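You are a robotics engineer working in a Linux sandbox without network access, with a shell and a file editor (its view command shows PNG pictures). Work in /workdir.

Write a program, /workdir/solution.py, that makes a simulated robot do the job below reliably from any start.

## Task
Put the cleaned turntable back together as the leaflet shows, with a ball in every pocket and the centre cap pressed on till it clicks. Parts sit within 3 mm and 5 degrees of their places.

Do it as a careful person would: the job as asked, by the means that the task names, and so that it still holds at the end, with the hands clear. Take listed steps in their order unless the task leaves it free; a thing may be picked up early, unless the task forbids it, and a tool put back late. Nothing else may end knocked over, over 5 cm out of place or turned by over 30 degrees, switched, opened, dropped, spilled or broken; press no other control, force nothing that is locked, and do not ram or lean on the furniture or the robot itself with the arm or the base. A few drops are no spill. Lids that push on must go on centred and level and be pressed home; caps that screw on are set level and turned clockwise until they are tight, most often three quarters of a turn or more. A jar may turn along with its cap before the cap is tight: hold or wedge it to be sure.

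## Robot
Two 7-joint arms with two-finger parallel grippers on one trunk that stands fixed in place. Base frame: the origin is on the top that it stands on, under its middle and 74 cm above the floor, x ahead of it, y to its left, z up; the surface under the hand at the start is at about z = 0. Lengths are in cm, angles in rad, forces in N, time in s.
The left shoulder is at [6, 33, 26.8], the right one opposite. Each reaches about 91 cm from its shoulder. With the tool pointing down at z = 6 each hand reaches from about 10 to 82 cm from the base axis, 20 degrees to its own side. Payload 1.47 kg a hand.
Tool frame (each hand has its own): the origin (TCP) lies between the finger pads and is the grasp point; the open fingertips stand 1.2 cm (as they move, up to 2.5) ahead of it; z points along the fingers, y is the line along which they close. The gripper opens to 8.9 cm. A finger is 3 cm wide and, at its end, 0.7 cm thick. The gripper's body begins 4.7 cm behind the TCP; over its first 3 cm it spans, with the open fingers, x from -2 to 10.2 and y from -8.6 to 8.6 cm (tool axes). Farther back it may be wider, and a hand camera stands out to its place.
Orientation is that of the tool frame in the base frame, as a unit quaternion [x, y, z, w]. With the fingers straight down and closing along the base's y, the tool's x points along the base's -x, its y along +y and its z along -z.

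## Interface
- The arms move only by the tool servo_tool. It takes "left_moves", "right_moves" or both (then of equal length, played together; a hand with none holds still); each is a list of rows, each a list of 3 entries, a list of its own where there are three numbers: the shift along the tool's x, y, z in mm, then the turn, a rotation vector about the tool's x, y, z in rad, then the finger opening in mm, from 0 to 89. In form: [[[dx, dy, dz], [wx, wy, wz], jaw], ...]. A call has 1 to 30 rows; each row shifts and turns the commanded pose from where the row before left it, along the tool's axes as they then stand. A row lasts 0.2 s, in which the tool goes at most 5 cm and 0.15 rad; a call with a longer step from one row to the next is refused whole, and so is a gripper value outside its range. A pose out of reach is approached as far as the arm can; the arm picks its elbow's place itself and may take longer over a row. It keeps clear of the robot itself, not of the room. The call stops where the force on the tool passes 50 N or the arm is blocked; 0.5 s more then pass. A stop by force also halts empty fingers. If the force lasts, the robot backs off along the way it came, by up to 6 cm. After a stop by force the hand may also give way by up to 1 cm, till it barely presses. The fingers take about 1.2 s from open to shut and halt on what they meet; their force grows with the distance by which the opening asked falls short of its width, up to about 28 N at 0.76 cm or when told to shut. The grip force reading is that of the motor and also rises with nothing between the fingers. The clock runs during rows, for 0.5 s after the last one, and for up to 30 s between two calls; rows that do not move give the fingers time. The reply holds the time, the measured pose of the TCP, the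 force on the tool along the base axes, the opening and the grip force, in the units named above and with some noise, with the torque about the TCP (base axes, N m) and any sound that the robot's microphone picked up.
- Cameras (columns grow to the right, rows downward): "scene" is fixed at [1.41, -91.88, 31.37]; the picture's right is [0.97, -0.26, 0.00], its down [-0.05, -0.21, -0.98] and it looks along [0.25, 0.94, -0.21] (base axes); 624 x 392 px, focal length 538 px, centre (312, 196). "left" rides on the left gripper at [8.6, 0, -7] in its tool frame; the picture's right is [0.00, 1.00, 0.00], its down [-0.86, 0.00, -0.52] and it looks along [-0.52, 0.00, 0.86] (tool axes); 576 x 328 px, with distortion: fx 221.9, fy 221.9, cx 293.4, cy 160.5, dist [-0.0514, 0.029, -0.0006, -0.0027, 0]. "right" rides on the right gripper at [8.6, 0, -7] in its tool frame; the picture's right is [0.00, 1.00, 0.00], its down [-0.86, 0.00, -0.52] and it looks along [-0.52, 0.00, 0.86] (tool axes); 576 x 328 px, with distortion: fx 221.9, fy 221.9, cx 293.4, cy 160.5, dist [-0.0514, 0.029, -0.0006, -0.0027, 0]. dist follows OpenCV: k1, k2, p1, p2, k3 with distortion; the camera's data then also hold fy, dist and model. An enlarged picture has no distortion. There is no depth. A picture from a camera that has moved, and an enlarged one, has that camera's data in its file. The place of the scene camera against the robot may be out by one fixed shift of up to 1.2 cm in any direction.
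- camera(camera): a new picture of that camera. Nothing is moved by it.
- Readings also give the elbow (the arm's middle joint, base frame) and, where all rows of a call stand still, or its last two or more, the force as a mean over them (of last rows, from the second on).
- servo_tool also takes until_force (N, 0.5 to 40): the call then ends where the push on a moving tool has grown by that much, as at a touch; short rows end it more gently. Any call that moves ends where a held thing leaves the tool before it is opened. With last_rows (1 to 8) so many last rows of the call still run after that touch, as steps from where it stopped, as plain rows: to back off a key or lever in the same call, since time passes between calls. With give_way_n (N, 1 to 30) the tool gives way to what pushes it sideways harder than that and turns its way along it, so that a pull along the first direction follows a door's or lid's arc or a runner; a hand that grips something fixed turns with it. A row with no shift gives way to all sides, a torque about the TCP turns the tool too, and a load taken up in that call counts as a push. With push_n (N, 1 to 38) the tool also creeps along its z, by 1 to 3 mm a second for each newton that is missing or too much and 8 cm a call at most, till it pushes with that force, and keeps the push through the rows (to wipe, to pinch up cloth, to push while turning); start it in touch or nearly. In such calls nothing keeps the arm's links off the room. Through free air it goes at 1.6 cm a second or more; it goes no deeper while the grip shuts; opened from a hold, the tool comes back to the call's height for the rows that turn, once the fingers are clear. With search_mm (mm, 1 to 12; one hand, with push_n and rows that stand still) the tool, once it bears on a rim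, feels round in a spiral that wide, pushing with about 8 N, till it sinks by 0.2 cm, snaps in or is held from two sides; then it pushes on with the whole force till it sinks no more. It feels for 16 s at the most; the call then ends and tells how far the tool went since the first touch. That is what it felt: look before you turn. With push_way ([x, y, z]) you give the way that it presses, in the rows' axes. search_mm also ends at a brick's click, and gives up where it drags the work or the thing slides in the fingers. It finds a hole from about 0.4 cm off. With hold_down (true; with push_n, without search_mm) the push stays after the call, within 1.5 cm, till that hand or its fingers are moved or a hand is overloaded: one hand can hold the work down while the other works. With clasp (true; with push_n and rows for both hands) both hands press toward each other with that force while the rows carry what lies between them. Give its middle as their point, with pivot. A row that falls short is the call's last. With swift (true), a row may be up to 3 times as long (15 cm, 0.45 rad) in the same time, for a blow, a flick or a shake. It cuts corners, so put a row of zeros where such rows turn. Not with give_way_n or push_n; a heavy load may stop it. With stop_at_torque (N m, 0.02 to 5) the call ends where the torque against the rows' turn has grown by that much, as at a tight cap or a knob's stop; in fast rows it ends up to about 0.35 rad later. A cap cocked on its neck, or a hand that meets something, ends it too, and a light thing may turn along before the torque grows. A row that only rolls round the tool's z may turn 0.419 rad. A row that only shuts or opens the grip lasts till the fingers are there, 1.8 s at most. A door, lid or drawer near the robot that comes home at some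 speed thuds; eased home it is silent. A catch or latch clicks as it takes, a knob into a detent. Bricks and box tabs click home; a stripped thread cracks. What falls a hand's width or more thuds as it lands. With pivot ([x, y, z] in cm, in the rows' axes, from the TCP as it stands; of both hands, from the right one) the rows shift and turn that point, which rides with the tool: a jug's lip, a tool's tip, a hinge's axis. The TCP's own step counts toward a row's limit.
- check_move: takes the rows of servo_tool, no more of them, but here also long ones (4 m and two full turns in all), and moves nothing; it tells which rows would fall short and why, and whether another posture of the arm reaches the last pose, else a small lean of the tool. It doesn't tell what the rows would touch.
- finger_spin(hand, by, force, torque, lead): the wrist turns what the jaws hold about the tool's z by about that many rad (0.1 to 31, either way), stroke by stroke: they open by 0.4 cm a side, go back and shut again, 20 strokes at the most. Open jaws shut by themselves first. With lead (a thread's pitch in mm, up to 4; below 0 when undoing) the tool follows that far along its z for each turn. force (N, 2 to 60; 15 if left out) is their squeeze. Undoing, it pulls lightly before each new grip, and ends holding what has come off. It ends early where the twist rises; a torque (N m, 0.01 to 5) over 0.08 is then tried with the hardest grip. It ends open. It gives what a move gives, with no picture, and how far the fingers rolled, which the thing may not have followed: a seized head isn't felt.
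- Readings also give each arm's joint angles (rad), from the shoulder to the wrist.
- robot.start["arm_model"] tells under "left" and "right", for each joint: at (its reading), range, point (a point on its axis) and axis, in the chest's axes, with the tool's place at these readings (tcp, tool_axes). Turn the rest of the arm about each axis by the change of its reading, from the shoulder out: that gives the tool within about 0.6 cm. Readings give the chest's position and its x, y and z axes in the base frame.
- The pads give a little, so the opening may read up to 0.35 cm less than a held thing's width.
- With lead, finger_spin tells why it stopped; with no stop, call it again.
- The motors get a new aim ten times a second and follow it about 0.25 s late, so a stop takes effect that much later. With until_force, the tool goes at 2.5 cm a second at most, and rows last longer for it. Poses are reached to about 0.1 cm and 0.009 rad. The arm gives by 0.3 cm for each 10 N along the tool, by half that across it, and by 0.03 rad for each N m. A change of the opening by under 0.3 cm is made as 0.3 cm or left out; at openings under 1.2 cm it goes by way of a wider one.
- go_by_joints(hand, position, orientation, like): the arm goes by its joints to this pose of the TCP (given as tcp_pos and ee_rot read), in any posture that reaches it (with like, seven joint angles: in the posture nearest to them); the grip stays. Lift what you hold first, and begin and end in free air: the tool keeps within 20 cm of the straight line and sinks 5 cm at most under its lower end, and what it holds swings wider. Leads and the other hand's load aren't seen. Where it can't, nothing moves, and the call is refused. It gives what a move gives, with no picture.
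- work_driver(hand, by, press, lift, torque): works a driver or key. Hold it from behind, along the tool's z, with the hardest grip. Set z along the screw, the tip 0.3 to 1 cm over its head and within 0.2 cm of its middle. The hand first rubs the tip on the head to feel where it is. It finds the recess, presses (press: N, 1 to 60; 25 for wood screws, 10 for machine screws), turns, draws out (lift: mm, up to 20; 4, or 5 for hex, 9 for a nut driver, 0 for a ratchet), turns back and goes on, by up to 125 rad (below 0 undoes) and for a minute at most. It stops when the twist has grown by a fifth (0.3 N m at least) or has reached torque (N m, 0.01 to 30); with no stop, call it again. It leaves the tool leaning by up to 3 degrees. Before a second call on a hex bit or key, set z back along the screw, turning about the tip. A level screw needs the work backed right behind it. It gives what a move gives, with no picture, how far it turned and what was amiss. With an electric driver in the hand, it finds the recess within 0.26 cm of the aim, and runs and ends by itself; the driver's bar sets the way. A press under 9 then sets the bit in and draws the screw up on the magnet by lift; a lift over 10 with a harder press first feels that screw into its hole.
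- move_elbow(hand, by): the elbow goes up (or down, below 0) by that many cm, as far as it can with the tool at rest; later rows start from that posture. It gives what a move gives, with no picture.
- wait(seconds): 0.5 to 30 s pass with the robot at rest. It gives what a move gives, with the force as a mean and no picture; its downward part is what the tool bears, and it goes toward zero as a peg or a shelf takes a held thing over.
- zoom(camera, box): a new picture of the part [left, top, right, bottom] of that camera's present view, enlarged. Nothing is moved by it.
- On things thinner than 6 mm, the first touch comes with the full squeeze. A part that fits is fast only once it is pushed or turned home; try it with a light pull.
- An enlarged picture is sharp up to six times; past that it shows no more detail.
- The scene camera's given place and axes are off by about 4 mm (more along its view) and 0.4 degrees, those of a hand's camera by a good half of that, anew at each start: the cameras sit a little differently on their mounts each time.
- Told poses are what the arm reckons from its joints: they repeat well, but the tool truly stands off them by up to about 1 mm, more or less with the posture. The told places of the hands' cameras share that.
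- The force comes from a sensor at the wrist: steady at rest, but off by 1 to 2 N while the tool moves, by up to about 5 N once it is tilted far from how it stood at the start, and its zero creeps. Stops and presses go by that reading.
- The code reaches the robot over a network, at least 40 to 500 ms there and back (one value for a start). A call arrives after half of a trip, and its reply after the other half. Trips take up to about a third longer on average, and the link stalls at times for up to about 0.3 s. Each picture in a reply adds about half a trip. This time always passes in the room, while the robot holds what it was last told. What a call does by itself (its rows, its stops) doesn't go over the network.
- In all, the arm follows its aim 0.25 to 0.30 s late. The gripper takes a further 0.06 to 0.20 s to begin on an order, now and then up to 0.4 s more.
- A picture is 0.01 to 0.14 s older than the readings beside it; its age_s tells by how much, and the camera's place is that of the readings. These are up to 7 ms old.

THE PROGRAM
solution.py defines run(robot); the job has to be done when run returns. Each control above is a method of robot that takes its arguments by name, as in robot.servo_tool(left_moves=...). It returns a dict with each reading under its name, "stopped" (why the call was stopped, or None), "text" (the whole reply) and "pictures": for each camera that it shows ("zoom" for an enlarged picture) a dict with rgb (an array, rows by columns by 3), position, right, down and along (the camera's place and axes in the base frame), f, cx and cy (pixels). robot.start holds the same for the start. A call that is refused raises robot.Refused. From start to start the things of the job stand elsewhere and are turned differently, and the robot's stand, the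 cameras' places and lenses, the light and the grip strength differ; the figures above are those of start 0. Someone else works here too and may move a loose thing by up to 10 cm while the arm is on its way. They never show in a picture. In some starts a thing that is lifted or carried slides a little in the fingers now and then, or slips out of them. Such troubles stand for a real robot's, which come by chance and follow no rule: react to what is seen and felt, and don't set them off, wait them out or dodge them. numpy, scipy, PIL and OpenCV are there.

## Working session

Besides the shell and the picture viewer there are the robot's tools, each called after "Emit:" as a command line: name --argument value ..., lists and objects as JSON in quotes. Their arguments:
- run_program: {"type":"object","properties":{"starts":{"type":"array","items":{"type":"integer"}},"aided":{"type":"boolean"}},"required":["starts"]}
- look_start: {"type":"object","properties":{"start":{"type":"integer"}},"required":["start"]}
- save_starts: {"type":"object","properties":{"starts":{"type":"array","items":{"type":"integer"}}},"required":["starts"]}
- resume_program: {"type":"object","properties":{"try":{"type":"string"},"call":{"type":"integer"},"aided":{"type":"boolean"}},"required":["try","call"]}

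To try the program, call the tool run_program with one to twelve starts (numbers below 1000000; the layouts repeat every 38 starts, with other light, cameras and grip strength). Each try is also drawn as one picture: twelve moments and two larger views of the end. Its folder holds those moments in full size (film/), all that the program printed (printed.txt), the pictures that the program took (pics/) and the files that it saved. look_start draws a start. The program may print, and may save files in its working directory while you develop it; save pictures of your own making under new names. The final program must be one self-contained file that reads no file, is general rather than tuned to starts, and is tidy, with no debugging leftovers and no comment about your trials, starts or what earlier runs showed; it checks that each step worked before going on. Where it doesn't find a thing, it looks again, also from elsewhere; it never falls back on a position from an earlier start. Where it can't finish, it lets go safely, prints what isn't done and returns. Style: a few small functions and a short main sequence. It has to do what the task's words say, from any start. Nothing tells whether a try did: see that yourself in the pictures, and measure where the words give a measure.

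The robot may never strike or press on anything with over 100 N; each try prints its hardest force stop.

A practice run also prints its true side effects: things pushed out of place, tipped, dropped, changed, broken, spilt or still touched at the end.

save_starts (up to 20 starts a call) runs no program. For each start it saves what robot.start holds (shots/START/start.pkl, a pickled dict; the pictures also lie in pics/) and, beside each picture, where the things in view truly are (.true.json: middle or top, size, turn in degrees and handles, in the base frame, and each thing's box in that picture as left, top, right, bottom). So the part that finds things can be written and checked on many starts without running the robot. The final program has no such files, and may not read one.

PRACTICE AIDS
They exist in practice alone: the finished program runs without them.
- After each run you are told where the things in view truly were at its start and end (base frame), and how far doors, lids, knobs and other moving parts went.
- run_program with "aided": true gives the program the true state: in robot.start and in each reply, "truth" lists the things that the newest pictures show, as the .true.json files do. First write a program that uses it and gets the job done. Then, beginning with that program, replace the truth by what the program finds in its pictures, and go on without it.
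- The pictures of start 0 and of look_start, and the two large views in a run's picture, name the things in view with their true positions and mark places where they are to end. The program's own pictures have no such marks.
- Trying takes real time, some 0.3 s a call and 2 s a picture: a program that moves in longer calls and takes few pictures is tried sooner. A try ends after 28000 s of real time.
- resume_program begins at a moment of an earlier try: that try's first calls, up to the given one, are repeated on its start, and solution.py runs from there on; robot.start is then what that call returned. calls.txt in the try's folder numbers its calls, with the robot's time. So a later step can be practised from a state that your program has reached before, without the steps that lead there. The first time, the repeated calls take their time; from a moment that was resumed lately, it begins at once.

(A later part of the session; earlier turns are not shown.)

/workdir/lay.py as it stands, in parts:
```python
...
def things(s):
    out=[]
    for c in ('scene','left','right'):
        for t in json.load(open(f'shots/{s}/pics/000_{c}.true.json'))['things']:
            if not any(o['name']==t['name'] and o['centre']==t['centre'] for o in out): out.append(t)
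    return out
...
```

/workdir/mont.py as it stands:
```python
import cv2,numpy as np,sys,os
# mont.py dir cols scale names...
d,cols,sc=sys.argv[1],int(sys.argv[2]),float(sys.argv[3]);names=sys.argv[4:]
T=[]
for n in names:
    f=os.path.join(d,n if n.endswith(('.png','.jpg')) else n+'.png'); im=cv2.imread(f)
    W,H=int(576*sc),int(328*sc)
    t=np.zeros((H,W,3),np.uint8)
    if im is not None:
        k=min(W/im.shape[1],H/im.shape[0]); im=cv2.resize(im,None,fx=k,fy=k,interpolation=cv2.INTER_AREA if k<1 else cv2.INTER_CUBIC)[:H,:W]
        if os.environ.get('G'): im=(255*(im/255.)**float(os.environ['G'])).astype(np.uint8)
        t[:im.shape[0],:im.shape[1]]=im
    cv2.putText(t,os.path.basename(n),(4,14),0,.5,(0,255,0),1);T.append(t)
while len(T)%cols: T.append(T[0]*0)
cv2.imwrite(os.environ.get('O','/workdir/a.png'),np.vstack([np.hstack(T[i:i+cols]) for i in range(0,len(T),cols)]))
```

View /workdir/a.png

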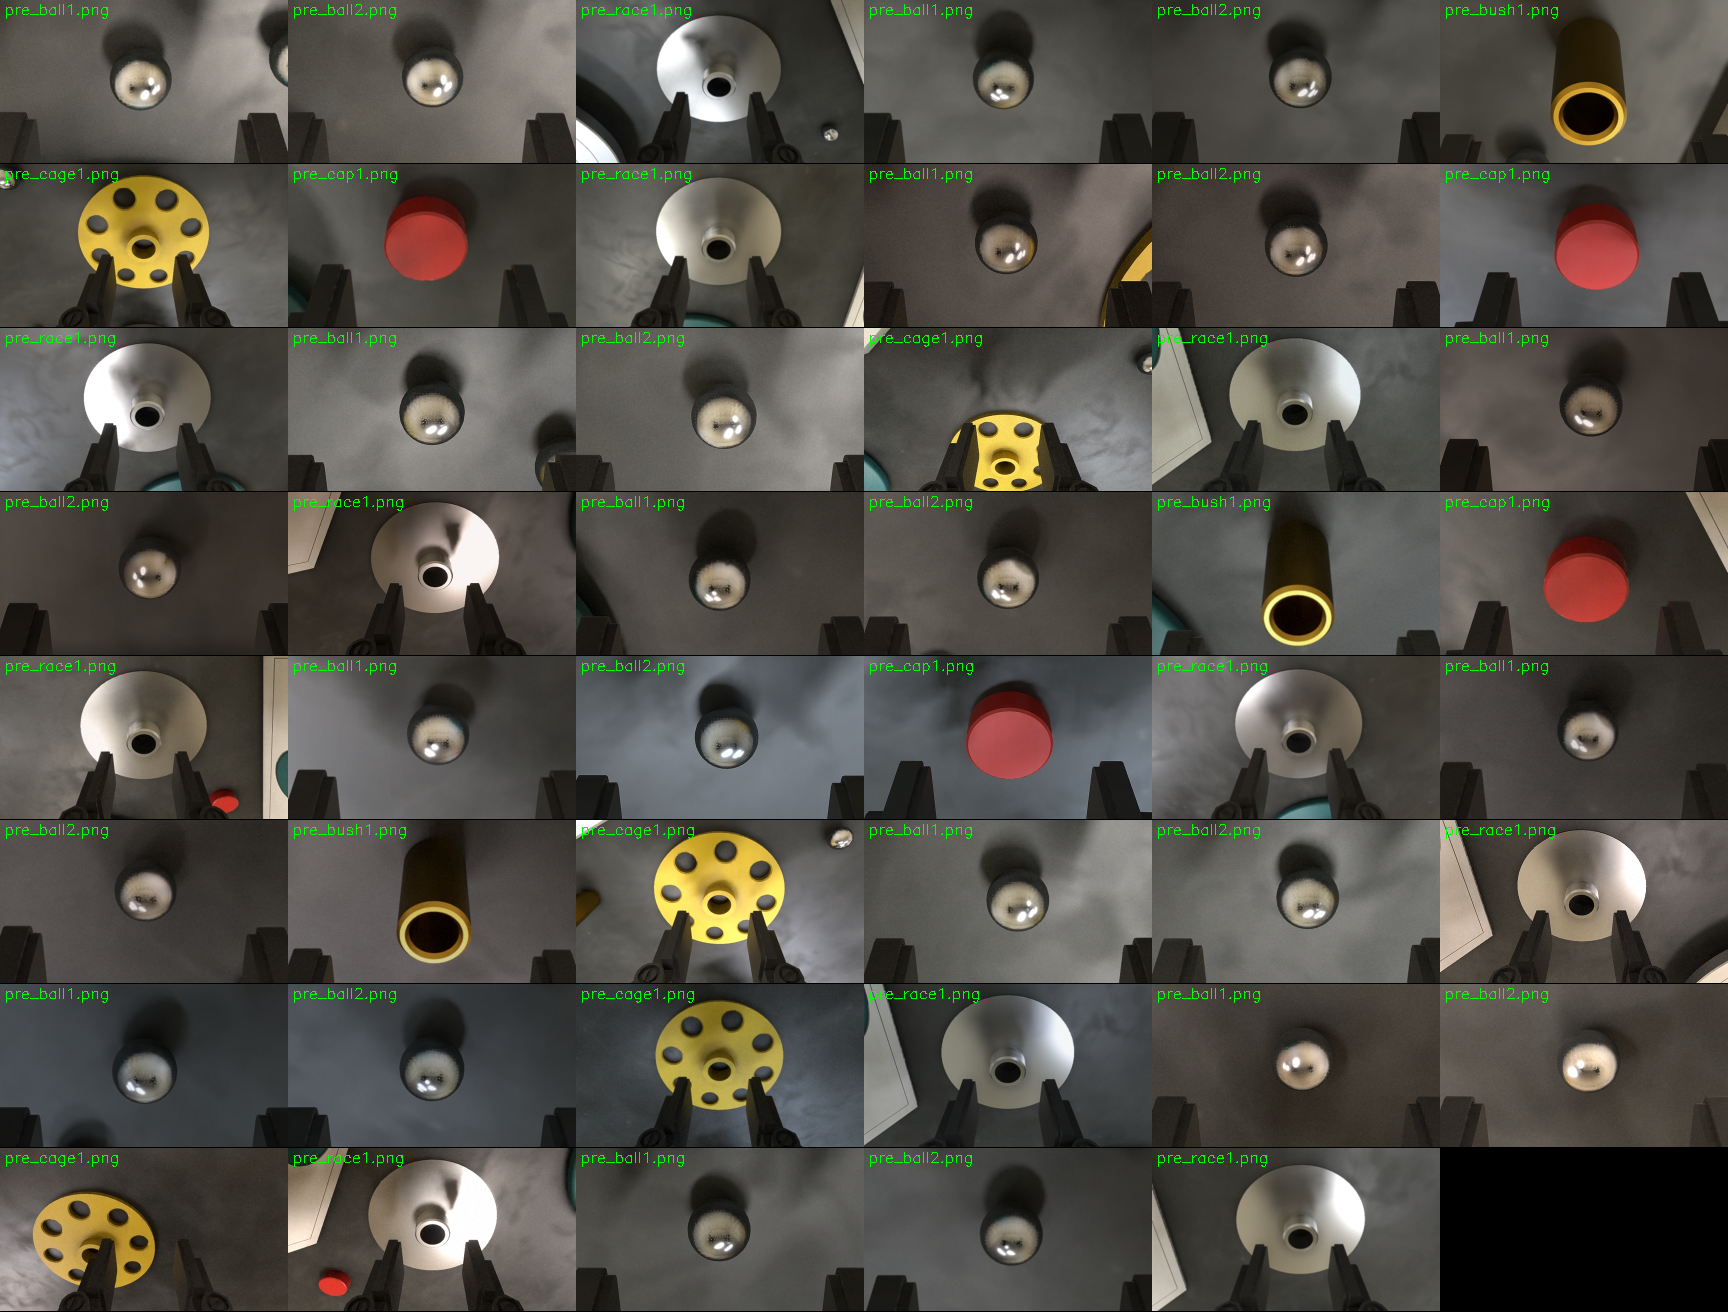

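View /workdir/start0/pics/000_scene.png

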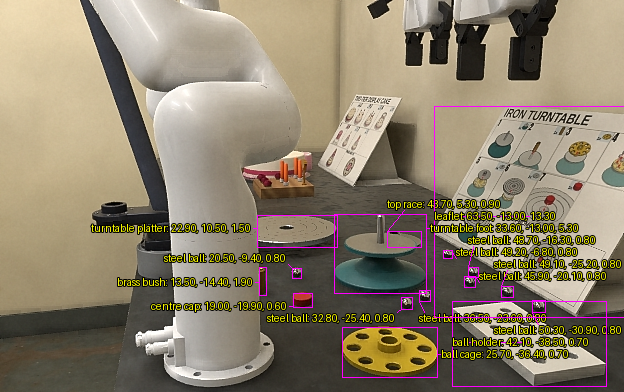

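```bash
cd /workdir && python3 -c "
import pickle
p=pickle.load(open('runs/010_start0/sv0.pkl','rb'))
print({k:(v if k not in('rgb','truth','state') else type(v)) for k,v in p.items()})
print(p['state'].keys())
print(p['truth'] if isinstance(p['truth'],list) else p['truth'].keys())
p=pickle.load(open('runs/010_start0/pre_ball1.pkl','rb'))
print({k:(v if k not in('rgb','truth','state') else type(v)) for k,v in p.items()})
d=pickle.load(open('shots/0/start.pkl','rb')); print(d.keys()); print(d['pictures']['left'].keys())
from lay import things
import numpy as np
for s in range(38):
    T=things(s); f=[t for t in T if t['name']=='turntable foot'][0]['centre']
    g=lambda n:[t['centre'][:2] for t in T if t['name']==n]
    print(s,f[:2],'cap',g('centre cap'),[round(float(np.hypot(c[0]-f[0],c[1]-f[1])),1) for c in g('centre cap')],'bush',g('brass bush'),'plat',g('turntable platter'))
"; grep -h -A3 check_move runs/00[4-6]*/printed.txt | head -20
```

```text
{'position': array([35.89, 36.33, 42.05]), 'right': array([-1.    ,  0.0024,  0.0014]), 'down': array([0.0028, 0.8545, 0.5194]), 'along': array([ 1.000e-04,  5.194e-01, -8.546e-01]), 'f': 221.9, 'cx': 293.4, 'cy': 160.5, 'fy': 221.9, 'dist': array([-0.0514,  0.029 , -0.0006, -0.0027,  0.    ]), 'model': 'radial', 'age_s': 0.024, 'rgb': <class 'numpy.ndarray'>, 'truth': <class 'list'>, 'state': <class 'dict'>}
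dict_keys(['stopped', 'text', 'time_s', 'left_tcp_pos', 'left_ee_rot', 'left_wrist_force', 'left_moment', 'left_width', 'left_grip_force', 'left_joint angles', 'left_elbow', 'right_tcp_pos', 'right_ee_rot', 'right_wrist_force', 'right_moment', 'right_width', 'right_grip_force', 'right_joint angles', 'right_elbow', 'chest position', 'chest axes'])
[{'name': 'brass bush', 'centre': [13.5, -14.4, 1.9], 'size': [1.9, 1.9, 3.8], 'yaw': -151.0, 'tilt': 0, 'foot_top_z': [0.0, 3.8]}, {'name': 'ball cage', 'centre': [25.7, -36.4, 0.7], 'size': [11.3, 11.3, 1.5], 'yaw': 119.0, 'tilt': 0, 'foot_top_z': [0.0, 1.5]}, {'name': 'steel ball', 'centre': [36.5, -23.6, 0.8], 'size': [1.6, 1.6, 1.6], 'yaw': -98.0, 'tilt': 0, 'foot_top_z': [0.0, 1.6]}, {'name': 'steel ball', 'centre': [50.3, -30.9, 0.8], 'size': [1.6, 1.6, 1.6], 'yaw': -175.0, 'tilt': 0, 'foot_top_z': [0.0, 1.6]}, {'name': 'steel ball', 'centre': [45.9, -20.1, 0.8], 'size': [1.6, 1.6, 1.6], 'yaw': 18.0, 'tilt': 0, 'foot_top_z': [0.0, 1.6]}, {'name': 'steel ball', 'centre': [49.2, -6.8, 0.8], 'size': [1.6, 1.6, 1.6], 'yaw': 15.0, 'tilt': 0, 'foot_top_z': [0.0, 1.6]}, {'name': 'steel ball', 'centre': [49.1, -25.2, 0.8], 'size': [1.6, 1.6, 1.6], 'yaw': 95.0, 'tilt': 0, 'foot_top_z': [0.0, 1.6]}, {'name': 'steel ball', 'centre': [32.8, -25.4, 0.8], 'size': [1.6, 1.6, 1.6], 'yaw': -85.0, 'tilt': 0, 'foot_top_z': [0.0, 1.6]}, {'name': 'steel ball', 'centre': [48.7, -16.3, 0.8], 'size': [1.6, 1.6, 1.6], 'yaw': -133.0, 'tilt': 0, 'foot_top_z': [0.0, 1.6]}, {'name': 'steel ball', 'centre': [20.5, -9.4, 0.8], 'size': [1.6, 1.6, 1.6], 'yaw': 110.0, 'tilt': 0, 'foot_top_z': [0.0, 1.6]}, {'name': 'top race', 'centre': [43.7, 5.3, 0.9], 'size': [10.8, 10.8, 1.8], 'yaw': -107.0, 'tilt': 0, 'foot_top_z': [0.0, 1.8]}, {'name': 'turntable platter',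 'centre': [22.9, 10.5, 1.5], 'size': [20.0, 20.0, 3.0], 'yaw': 14.0, 'tilt': 0, 'foot_top_z': [0.0, 3.0]}, {'name': 'centre cap', 'centre': [19.0, -19.9, 0.6], 'size': [2.8, 2.8, 1.1], 'yaw': 165.0, 'tilt': 0, 'foot_top_z': [0.0, 1.1]}, {'name': 'heart topper', 'centre': [36.8, 53.3, 5.4], 'size': [3.5, 1.4, 9.5], 'yaw': -90.0, 'tilt': 0, 'foot_top_z': [0.6, 10.1]}, {'name': 'cake candle', 'centre': [31.6, 53.3, 5.0], 'size': [1.5, 1.5, 8.7], 'yaw': -90.0, 'tilt': 0, 'foot_top_z': [0.6, 9.3]}, {'name': 'cake candle', 'centre': [36.8, 58.5, 5.0], 'size': [1.5, 1.5, 8.7], 'yaw': -90.0, 'tilt': 0, 'foot_top_z': [0.6, 9.3]}]
{'position': array([ 38.93, -31.76,  13.5 ]), 'right': array([-0.9552, -0.296 , -0.0039]), 'down': array([-0.2544,  0.8145,  0.5215]), 'along': array([-0.1512,  0.4991, -0.8533]), 'f': 1204.6, 'cx': 292.5, 'cy': 111.2, 'age_s': 0.033, 'rgb': <class 'numpy.ndarray'>, 'truth': <class 'list'>, 'state': <class 'dict'>}
dict_keys(['stopped', 'text', 'time_s', 'left_tcp_pos', 'left_ee_rot', 'left_wrist_force', 'left_moment', 'left_width', 'left_grip_force', 'left_joint angles', 'left_elbow', 'right_tcp_pos', 'right_ee_rot', 'right_wrist_force', 'right_moment', 'right_width', 'right_grip_force', 'right_joint angles', 'right_elbow', 'chest position', 'chest axes', 'pictures', 'arm_model'])
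dict_keys(['position', 'right', 'down', 'along', 'f', 'cx', 'cy', 'fy', 'dist', 'model', 'age_s', 'rgb'])
0 [33.6, -13.0] cap [[19.0, -19.9]] [16.1] bush [[13.5, -14.4]] plat [[22.9, 10.5]]
1 [33.6, -3.0] cap [[30.5, -18.1]] [15.4] bush [[35.7, 17.7]] plat [[35.5, 35.3]]
2 [28.6, 12.0] cap [[27.6, -9.4]] [21.4] bush [[40.1, 19.2]] plat [[32.6, 49.4]]
3 [33.6, 17.0] cap [] [] bush [[50.5, -8.5]] plat [[24.6, 44.7]]
4 [33.6, 17.0] cap [[51.2, 42.9]] [31.3] bush [[35.4, 6.7]] plat [[23.3, 53.3]]
5 [33.6, 7.0] cap [[24.4, -8.5]] [18.0] bush [[16.2, 6.0]] plat [[30.0, 42.3]]
6 [33.6, -23.0] cap [[49.5, 2.8]] [30.3] bush [[13.1, -16.8]] plat [[21.0, 6.8]]
7 [33.6, 7.0] cap [[21.9, 18.3]] [16.3] bush [[50.6, -21.1]] plat [[41.8, 50.3]]
8 [33.6, 17.0] cap [[22.8, 20.0]] [11.2] bush [[14.6, 23.6]] plat [[39.3, 58.7]]
9 [33.6, 7.0] cap [[11.7, 4.9]] [22.0] bush [[34.2, -6.1]] plat [[42.0, 42.9]]
10 [33.6, -13.0] cap [[40.6, 3.1]] [17.6] bush [[49.8, -29.7]] plat [[28.5, 27.0]]
11 [28.6, 12.0] cap [[41.4, 11.7]] [12.8] bush [[46.5, -21.1]] plat [[19.6, 48.2]]
12 [33.6, 17.0] cap [[15.7, 24.4]] [19.4] bush [[22.7, 9.7]] plat [[29.9, 58.6]]
13 [33.6, 12.0] cap [[20.6, 20.3]] [15.4] bush [[24.4, 1.1]] plat [[36.7, 53.3]]
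14 [33.6, -3.0] cap [[15.0, 0.9]] [19.0] bush [] plat [[46.5, 35.5]]
15 [33.6, 7.0] cap [[17.5, 14.6]] [17.8] bush [[20.8, 7.8]] plat [[40.9, 45.1]]
16 [33.6, 12.0] cap [[15.2, 23.7]] [21.8] bush [[36.3, -28.2]] plat [[24.8, 49.0]]
17 [33.6, 17.0] cap [[30.5, 29.9]] [13.3] bush [[49.7, 3.9]] plat [[18.7, 54.1]]
18 [33.6, 12.0] cap [[14.3, 22.1]] [21.8] bush [[47.2, 2.9]] plat [[34.4, 52.5]]
19 [33.6, 7.0] cap [[21.2, 19.9]] [17.9] bush [[26.7, 21.4]] plat [[42.2, 45.4]]
20 [33.6, -13.0] cap [[21.9, -10.7]] [11.9] bush [[14.2, -21.7]] plat [[21.1, 11.5]]
21 [28.6, 7.0] cap [[30.6, -6.1]] [13.3] bush [[12.2, 0.8]] plat [[25.0, 44.4]]
22 [33.6, -23.0] cap [[20.1, -18.2]] [14.3] bush [[49.7, -32.7]] plat [[23.1, 7.5]]
23 [33.6, 17.0] cap [[47.6, 7.3]] [17.0] bush [[34.7, 6.2]] plat [[27.4, 58.0]]
24 [23.6, 7.0] cap [[39.7, 12.8]] [17.1] bush [[23.6, -5.1]] plat [[36.4, 45.1]]
25 [33.6, 12.0] cap [[34.2, 24.3]] [12.3] bush [[11.9, -13.0]] plat [[26.7, 43.6]]
26 [33.6, 17.0] cap [[19.1, 29.4]] [19.1] bush [[18.2, -1.8]] plat [[22.8, 54.8]]
27 [33.6, 7.0] cap [[18.0, -1.9]] [18.0] bush [[18.1, -24.1]] plat [[39.3, 46.0]]
28 [23.6, 17.0] cap [[2.8, 12.1]] [21.4] bush [[23.3, 3.4]] plat [[23.4, 57.5]]
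29 [33.6, 17.0] cap [[46.9, 7.3]] [16.5] bush [[50.2, -7.4]] plat [[40.6, 54.9]]
30 [23.6, 7.0] cap [[37.6, -1.7]] [16.5] bush [[19.6, -23.7]] plat [[28.9, 48.4]]
31 [33.6, 17.0] cap [[17.9, 8.5]] [17.9] bush [[22.8, 9.9]] plat [[30.5, 53.5]]
32 [28.6, 12.0] cap [[12.2, 16.6]] [17.0] bush [[23.4, -10.7]] plat [[39.3, 50.6]]
33 [33.6, 17.0] cap [[14.7, 22.2]] [19.6] bush [[33.7, 1.0]] plat [[34.7, 58.8]]
34 [33.6, 17.0] cap [] [] bush [[30.7, 31.1]] plat [[21.9, 54.0]]
35 [33.6, 2.0] cap [[20.1, 17.8]] [20.8] bush [[43.9, 6.2]] plat [[27.5, 41.2]]
36 [33.6, 17.0] cap [[28.3, 35.6]] [19.3] bush [[49.7, 12.3]] plat [[28.6, 55.7]]
37 [33.6, -23.0] cap [[44.5, -21.5]] [11.0] bush [[18.1, -18.2]] plat [[22.1, 4.8]]
```

```bash
cd /workdir && python3 mont.py runs/010_start14 3 1 sv0 sv1 sv2 sv3 sv4 sv5 sv6 sv7 hov_ball1
```

```text
(no output)
```

View /workdir/a.png

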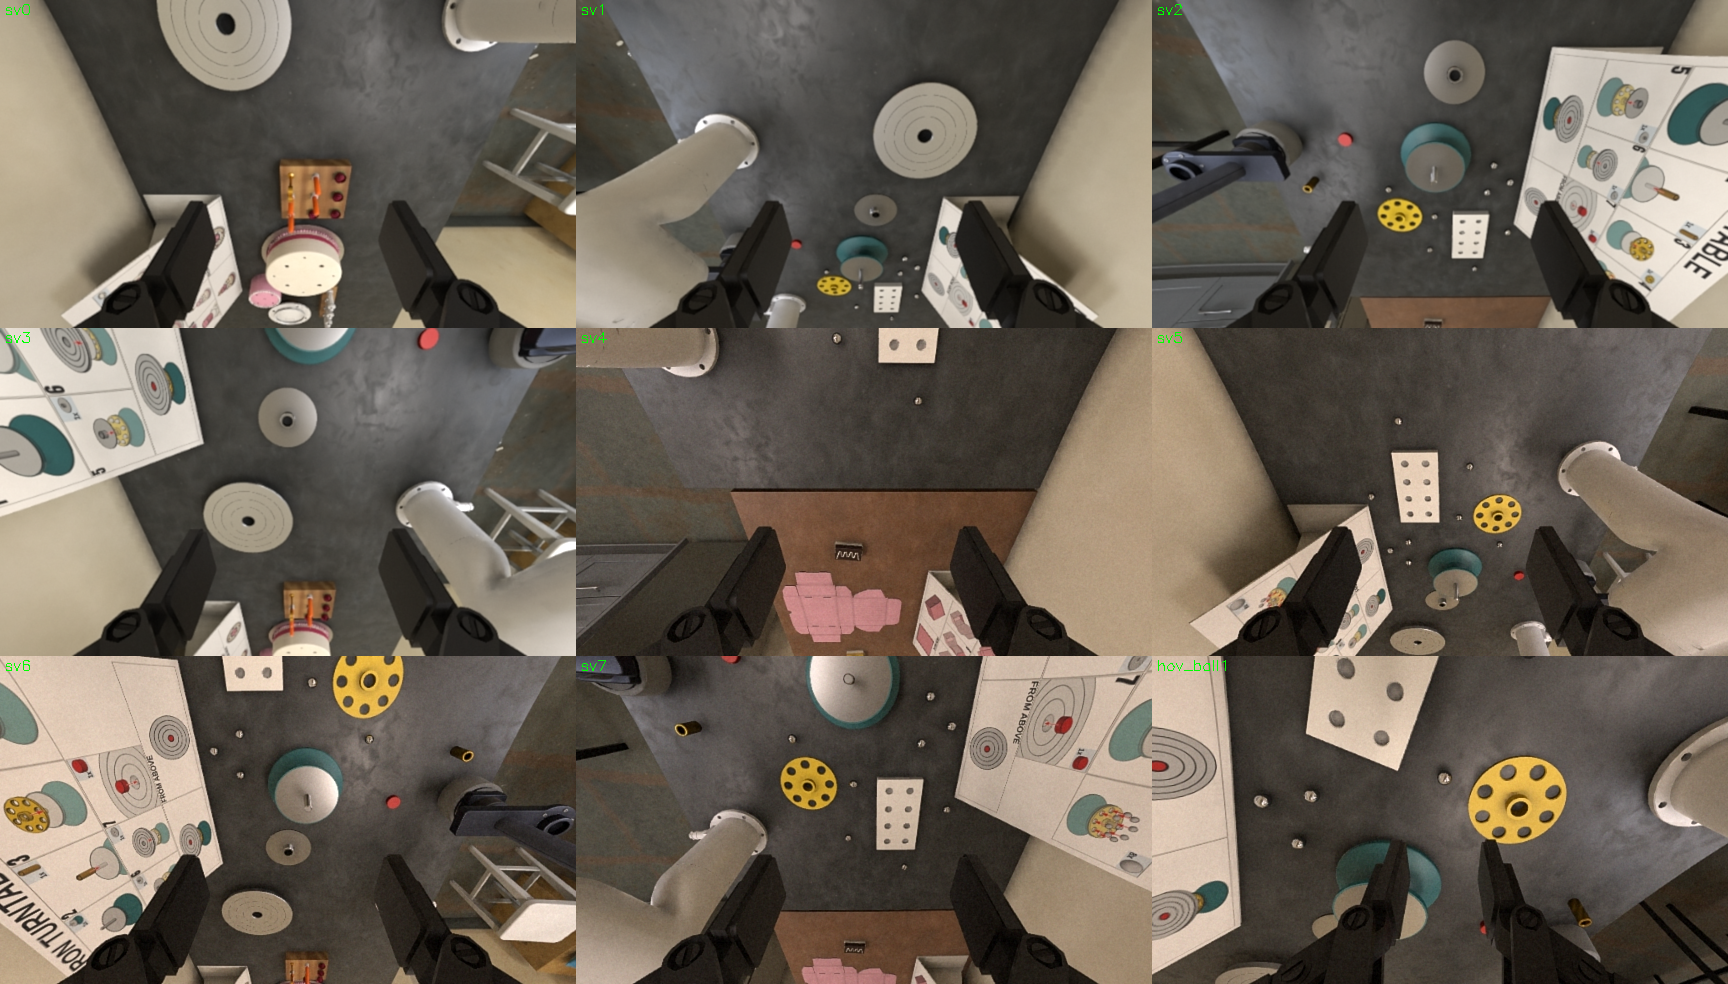

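```bash
mkdir -p /workdir/dev && cd /workdir/dev && cat > p1.py <<'EOF'
import numpy as np, cv2, pickle, sys, time
sys.path.insert(0,'/workdir')
np.set_printoptions(precision=2,suppress=True,linewidth=170)
STARTS=[0,3,6,8,11,14,17,22,24,27,28,36]
class View:
    def __init__(s,p):
        s.p=p; s.o=np.array(p['position']); s.R=np.column_stack([p['right'],p['down'],p['along']])
        s.log=np.log(p['rgb'].astype(np.float32)+8)
        m=cv2.morphologyEx((p['rgb'].max(2)<255).astype(np.uint8),cv2.MORPH_OPEN,np.ones((3,3)))
        for poly in ([(30,328),(190,192),(220,198),(220,328)],[(556,328),(398,192),(368,198),(368,328)]):
            cv2.fillPoly(s.log,[np.array(poly)],(np.nan,)*3)
    def px(s,P):
        v=(P-s.o)@s.R; u=v[...,:2]/np.maximum(v[...,2:],1e-3); r2=np.minimum((u*u).sum(-1,keepdims=True),4)
        k1,k2,p1,p2,_=s.p.get('dist',np.zeros(5)); t=np.array([p2,p1])
        u=u*(1+k1*r2+k2*r2*r2+2*(u@t)[...,None])+r2*t
        return u*s.p['f']+[s.p['cx'],s.p['cy']]
    def sample(s,img,P):
        u=(s.px(P)-.5).astype(np.float32)
        return cv2.remap(img,u,None,cv2.INTER_LINEAR,borderValue=(np.nan,)*4)
def grid(z,res=.25):
    X,Y=np.meshgrid(np.arange(-5,80,res),np.arange(-80,80,res),indexing='ij'); return np.dstack([X,Y,X*0+z])
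def load(s): return [View(pickle.load(open(f'/workdir/runs/010_start{s}/sv{i}.pkl','rb'))) for i in range(8)]
def truth(V):
    out=[]
    for v in V[::-1]:
        for t in v.p['truth']:
            if not any(o['name']==t['name'] and np.allclose(o['centre'],t['centre'],atol=.5) for o in out): out.append(t)
    return out
if __name__=='__main__':
    T=[]
    for s in STARTS[:6]:
        V=load(s); G=grid(0,.5); H=np.zeros(G.shape[:2]); M=[]
        O=[]
        for v in V:
            o=v.sample(v.log,G); ref=np.nanmedian(o[30:110,40:280].reshape(-1,3),0); O.append(o-ref)
            d=cv2.blur(v.log,(3,3))-ref; lum=d.mean(2); ch=np.abs(d-lum[...,None]).max(2)
            m=((lum<.45)&(ch<.16)).astype(np.uint8); m=cv2.morphologyEx(m,cv2.MORPH_OPEN,np.ones((5,5))); M.append(m.astype(np.float32))
        alive=np.ones(H.shape,bool)
        for z in np.arange(0.5,28,1.5):
            G=grid(z,.5)
            for v,m in zip(V,M): alive&=~(v.sample(m,G)>.9)
            H[alive]=z+1.5
        med=np.nan_to_num(np.exp(np.nanmedian(O,0)))*70
        T.append(np.hstack([np.clip(med[...,::-1],0,255).astype(np.uint8),cv2.applyColorMap((H*8).astype(np.uint8),cv2.COLORMAP_JET)])[::-1])
    cv2.imwrite('/workdir/a.png',cv2.resize(np.vstack([np.hstack(T[i:i+2]) for i in range(0,6,2)]),None,fx=1.4,fy=1.4))
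EOF
python3 p1.py 2>&1 | tail -3
```

```text
/workdir/dev/p1.py:43: RuntimeWarning: All-NaN slice encountered
  med=np.nan_to_num(np.exp(np.nanmedian(O,0)))*70
```

View /workdir/a.png

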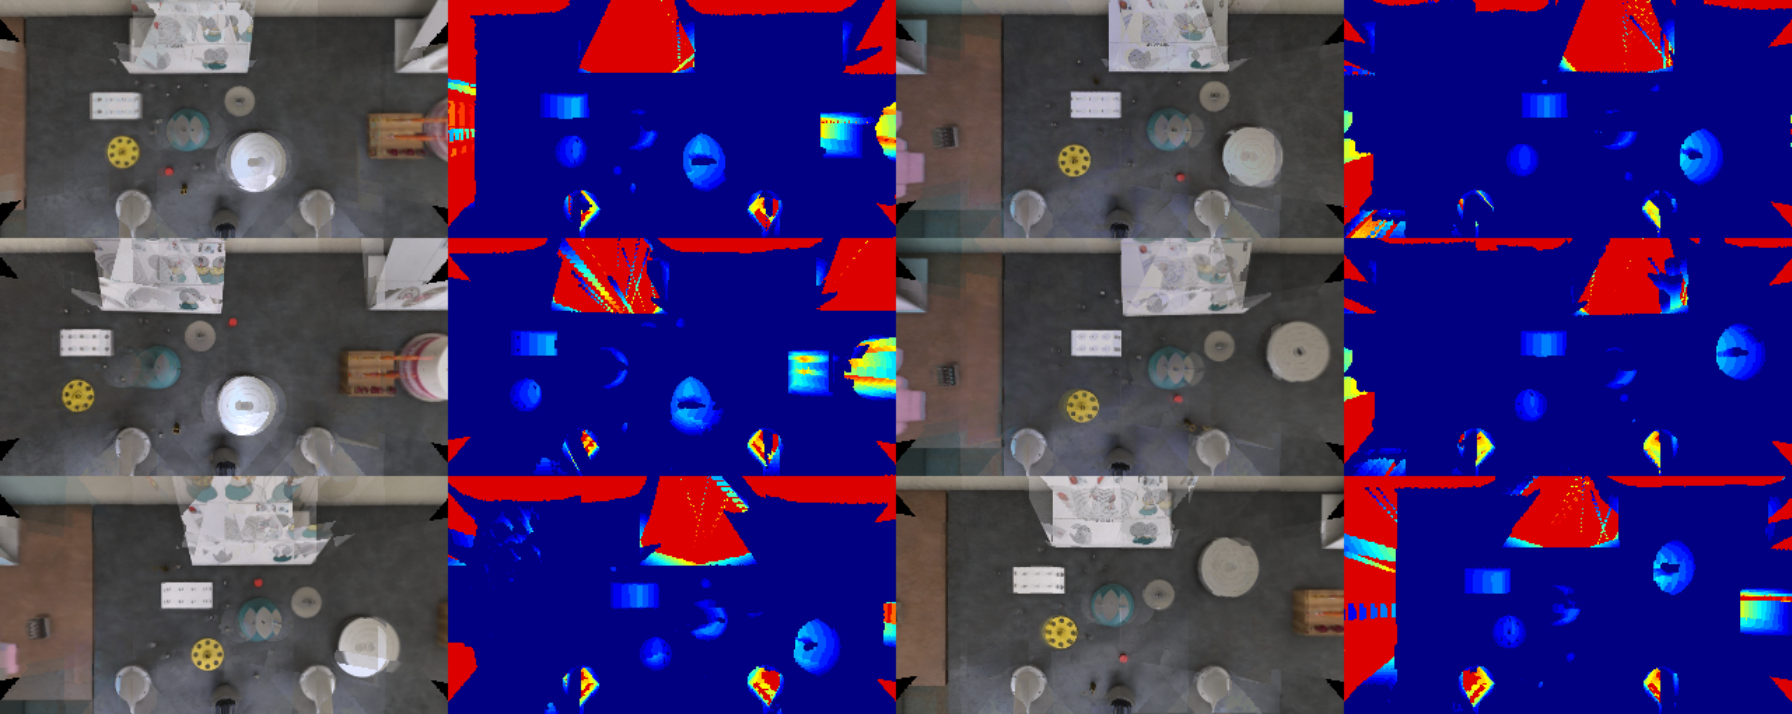

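```bash
cd /workdir/dev && cat > p2.py <<'EOF'
from p1 import *
import warnings; warnings.simplefilter('ignore')
from scipy.ndimage import maximum_filter
RES=.25
LIGHT=np.array([1,1,1])/3; RED=np.array([1,-.5,-.5]); YEL=np.array([.5,.5,-1]); BRASS=np.array([1,0,-1.]); TEAL=np.array([-1,.5,.5])
# radius, height, channel (brighter inside), soft
K={'foot':[(5.6,6,-TEAL),(7.5,1.,TEAL)],
   'bush':[(.95,3.8,BRASS*.5+LIGHT),(.6,3.7,-LIGHT)],
   'cage':[(5.65,.3,YEL)],
   'ball':[(.6,1.35,LIGHT)],
   'race':[(5.4,.3,LIGHT),(1.,1.7,-LIGHT)],
   'platter':[(10,2.9,LIGHT),(1.45,2.9,-LIGHT)],
   'cap':[(1.4,.9,RED)]}
NAME={'foot':'turntable foot','bush':'brass bush','cage':'ball cage','ball':'steel ball','race':'top race','platter':'turntable platter','cap':'centre cap'}
def ringscore(v,r,z,ch,eps=.06):
    o=v.sample(v.log@ch.astype(np.float32),grid(z,RES))
    gx=cv2.Sobel(o,-1,0,1,scale=1/8); gy=cv2.Sobel(o,-1,1,0,scale=1/8); n=np.hypot(gx,gy)+eps
    k=int(r/RES)+2; X,Y=np.mgrid[-k:k+1,-k:k+1]; d=np.hypot(X,Y)+1e-6; w=np.maximum(0,1-abs(d-r/RES)); w/=w.sum()
    seen=np.isfinite(n)
    f=lambda a,b:cv2.filter2D(np.nan_to_num(a),-1,b.astype(np.float32),borderType=cv2.BORDER_CONSTANT)
    return -f(gx/n,w*X/d)-f(gy/n,w*Y/d), f(seen.astype(np.float32),w)
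def score(V,kind):
    out=[]
    for r,z,ch in K[kind]:
        num=0;den=.15
        for v in V:
            s,seen=ringscore(v,r,z,ch); G=grid(z,RES); w=((v.o[2]-z)/np.linalg.norm(G-v.o,axis=2))**4
            num=num+w*s;den=den+w*seen
        out.append(num/den)
    return np.mean(out,0)
if __name__=='__main__':
  for s in STARTS:
    V=load(s); T=truth(V); G=grid(0,RES); line=f'{s:2d}'
    for kind in K:
        S=score(V,kind); pk=(S==maximum_filter(S,13))&(S>.05); P=G[pk][:,:2]; sc=S[pk]; o=np.argsort(-sc); P=P[o]; sc=sc[o]
        tr=np.array([t['centre'][:2] for t in T if t['name']==NAME[kind]])
        D=np.linalg.norm(P[:,None]-tr[None],axis=2); good=D.min(1)<1.
        got=[sc[D[:,j]<1].max(initial=0) for j in range(len(tr))]
        line+=f' |{kind} {min(got):.2f}/{sc[~good][0]:.2f}'+(f'@{P[~good][0].round().astype(int)}' if sc[~good][0]>.8*min(got) else '')+(f' n{len(tr)}' if kind=='ball' else '')
    print(line)
EOF
time python3 p2.py
```

```text
 0 |foot 0.40/0.09 |bush 0.50/0.29 |cage 0.65/0.26 |ball 0.41/0.44@[54 -3] n8 |race 0.73/0.50 |platter 0.79/0.34 |cap 0.62/0.43
 3 |foot 0.40/0.07 |bush 0.55/0.26 |cage 0.65/0.23 |ball 0.37/0.45@[ 38 -17] n8 |race 0.58/0.54@[ 22 -16] |platter 0.68/0.23 |cap 0.54/0.44@[51 -8]
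 6 |foot 0.39/0.08 |bush 0.34/0.32@[37 43] |cage 0.63/0.25 |ball 0.41/0.47@[ 53 -14] n8 |race 0.59/0.42 |platter 0.72/0.26 |cap 0.70/0.46
 8 |foot 0.46/0.07 |bush 0.33/0.19 |cage 0.69/0.23 |ball 0.63/0.44 n8 |race 0.65/0.53@[ 20 -14] |platter 0.67/0.28 |cap 0.66/0.35
11 |foot 0.37/0.08 |bush 0.47/0.23 |cage 0.66/0.17 |ball 0.35/0.46@[ 28 -65] n8 |race 0.68/0.52 |platter 0.77/0.23 |cap 0.69/0.52
14 |foot 0.48/0.08 |bush 0.48/0.37 |cage 0.67/0.21 |ball 0.59/0.44 n8 |race 0.52/0.54@[ 24 -21] |platter 0.67/0.28 |cap 0.57/0.40
17 |foot 0.40/0.09 |bush 0.35/0.27 |cage 0.66/0.23 |ball 0.48/0.43@[ 46 -17] n8 |race 0.55/0.48@[28 -5] |platter 0.64/0.24 |cap 0.63/0.48
22 |foot 0.40/0.09 |bush 0.41/0.36@[37 48] |cage 0.63/0.24 |ball 0.39/0.51@[37 58] n8 |race 0.67/0.40 |platter 0.70/0.38 |cap 0.58/0.43
24 |foot 0.36/0.09 |bush 0.51/0.18 |cage 0.64/0.18 |ball 0.57/0.46@[44 18] n8 |race 0.67/0.44 |platter 0.79/0.20 |cap 0.73/0.38
27 |foot 0.44/0.08 |bush 0.44/0.28 |cage 0.65/0.23 |ball 0.39/0.48@[ 12 -34] n8 |race 0.73/0.56 |platter 0.80/0.26 |cap 0.58/0.38
28 |foot 0.25/0.08 |bush 0.43/0.22 |cage 0.67/0.13 |ball 0.40/0.48@[42 24] n8 |race 0.64/0.51 |platter 0.66/0.20 |cap 0.50/0.44@[23  3]
36 |foot 0.44/0.07 |bush 0.51/0.28 |cage 0.69/0.27 |ball 0.53/0.44@[54 29] n8 |race 0.66/0.48 |platter 0.74/0.24 |cap 0.70/0.50
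real	0m55.584s
user	0m50.926s
sys	0m4.810s
```

```bash
cd /workdir && python3 mont.py runs/008_start1 4 0.75 $(cd runs/008_start1; ls *.pkl | sed 's/.pkl//' | head -16); ls runs/008_start1 runs/009_start5
```

```text
runs/008_start1:
bush_side.pkl
bush_side.png
bush_side_full.pkl
bush_side_full.png
bush_top.pkl
bush_top.png
bush_top_full.pkl
bush_top_full.png
cage_side.pkl
cage_side.png
cage_side_full.pkl
cage_side_full.png
calls.txt
cap_side.pkl
cap_side.png
cap_side_full.pkl
cap_side_full.png
cap_top.pkl
cap_top.png
cap_top_full.pkl
cap_top_full.png
film
film.png
foot_side.pkl
foot_side.png
foot_side_full.pkl
foot_side_full.png
foot_top.pkl
foot_top.png
foot_top_full.pkl
foot_top_full.png
pics
plat_hub.pkl
plat_hub.png
plat_hub_full.pkl
plat_hub_full.png
plat_side.pkl
plat_side.png
plat_side_full.pkl
plat_side_full.png
plat_top.pkl
plat_top.png
plat_top_full.pkl
plat_top_full.png
printed.txt
race_hub.pkl
race_hub.png
race_hub_full.pkl
race_hub_full.png
race_side.pkl
race_side.png
race_side_full.pkl
race_side_full.png
race_top.pkl
race_top.png
race_top_full.pkl
race_top_full.png
solution.py
spindle_side.pkl
spindle_side.png
spindle_side_full.pkl
spindle_side_full.png

runs/009_start5:
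cage_hub.pkl
cage_hub.png
cage_top.pkl
cage_top.png
cal_left_19.pkl
cal_left_19.png
cal_left_20.pkl
cal_left_20.png
cal_left_21.pkl
cal_left_21.png
cal_left_22.pkl
cal_left_22.png
cal_left_23.pkl
cal_left_23.png
cal_left_24.pkl
cal_left_24.png
cal_left_25.pkl
cal_left_25.png
cal_left_26.pkl
cal_left_26.png
cal_left_27.pkl
cal_left_27.png
cal_left_28.pkl
cal_left_28.png
cal_left_29.pkl
cal_left_29.png
cal_left_30.pkl
cal_left_30.png
cal_left_31.pkl
cal_left_31.png
cal_left_32.pkl
cal_left_32.png
cal_left_33.pkl
cal_left_33.png
cal_left_34.pkl
cal_left_34.png
cal_left_35.pkl
cal_left_35.png
cal_left_36.pkl
cal_left_36.png
cal_left_37.pkl
cal_left_37.png
cal_right_00.pkl
cal_right_00.png
cal_right_01.pkl
cal_right_01.png
cal_right_02.pkl
cal_right_02.png
cal_right_03.pkl
cal_right_03.png
cal_right_04.pkl
cal_right_04.png
cal_right_05.pkl
cal_right_05.png
cal_right_06.pkl
cal_right_06.png
cal_right_07.pkl
cal_right_07.png
cal_right_08.pkl
cal_right_08.png
cal_right_09.pkl
cal_right_09.png
cal_right_10.pkl
cal_right_10.png
cal_right_11.pkl
cal_right_11.png
cal_right_12.pkl
cal_right_12.png
cal_right_13.pkl
cal_right_13.png
cal_right_14.pkl
cal_right_14.png
cal_right_15.pkl
cal_right_15.png
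cal_right_16.pkl
cal_right_16.png
cal_right_17.pkl
cal_right_17.png
cal_right_18.pkl
cal_right_18.png
calls.txt
film
film.png
full_left.pkl
full_left.png
full_right.pkl
full_right.png
pics
printed.txt
solution.py
```

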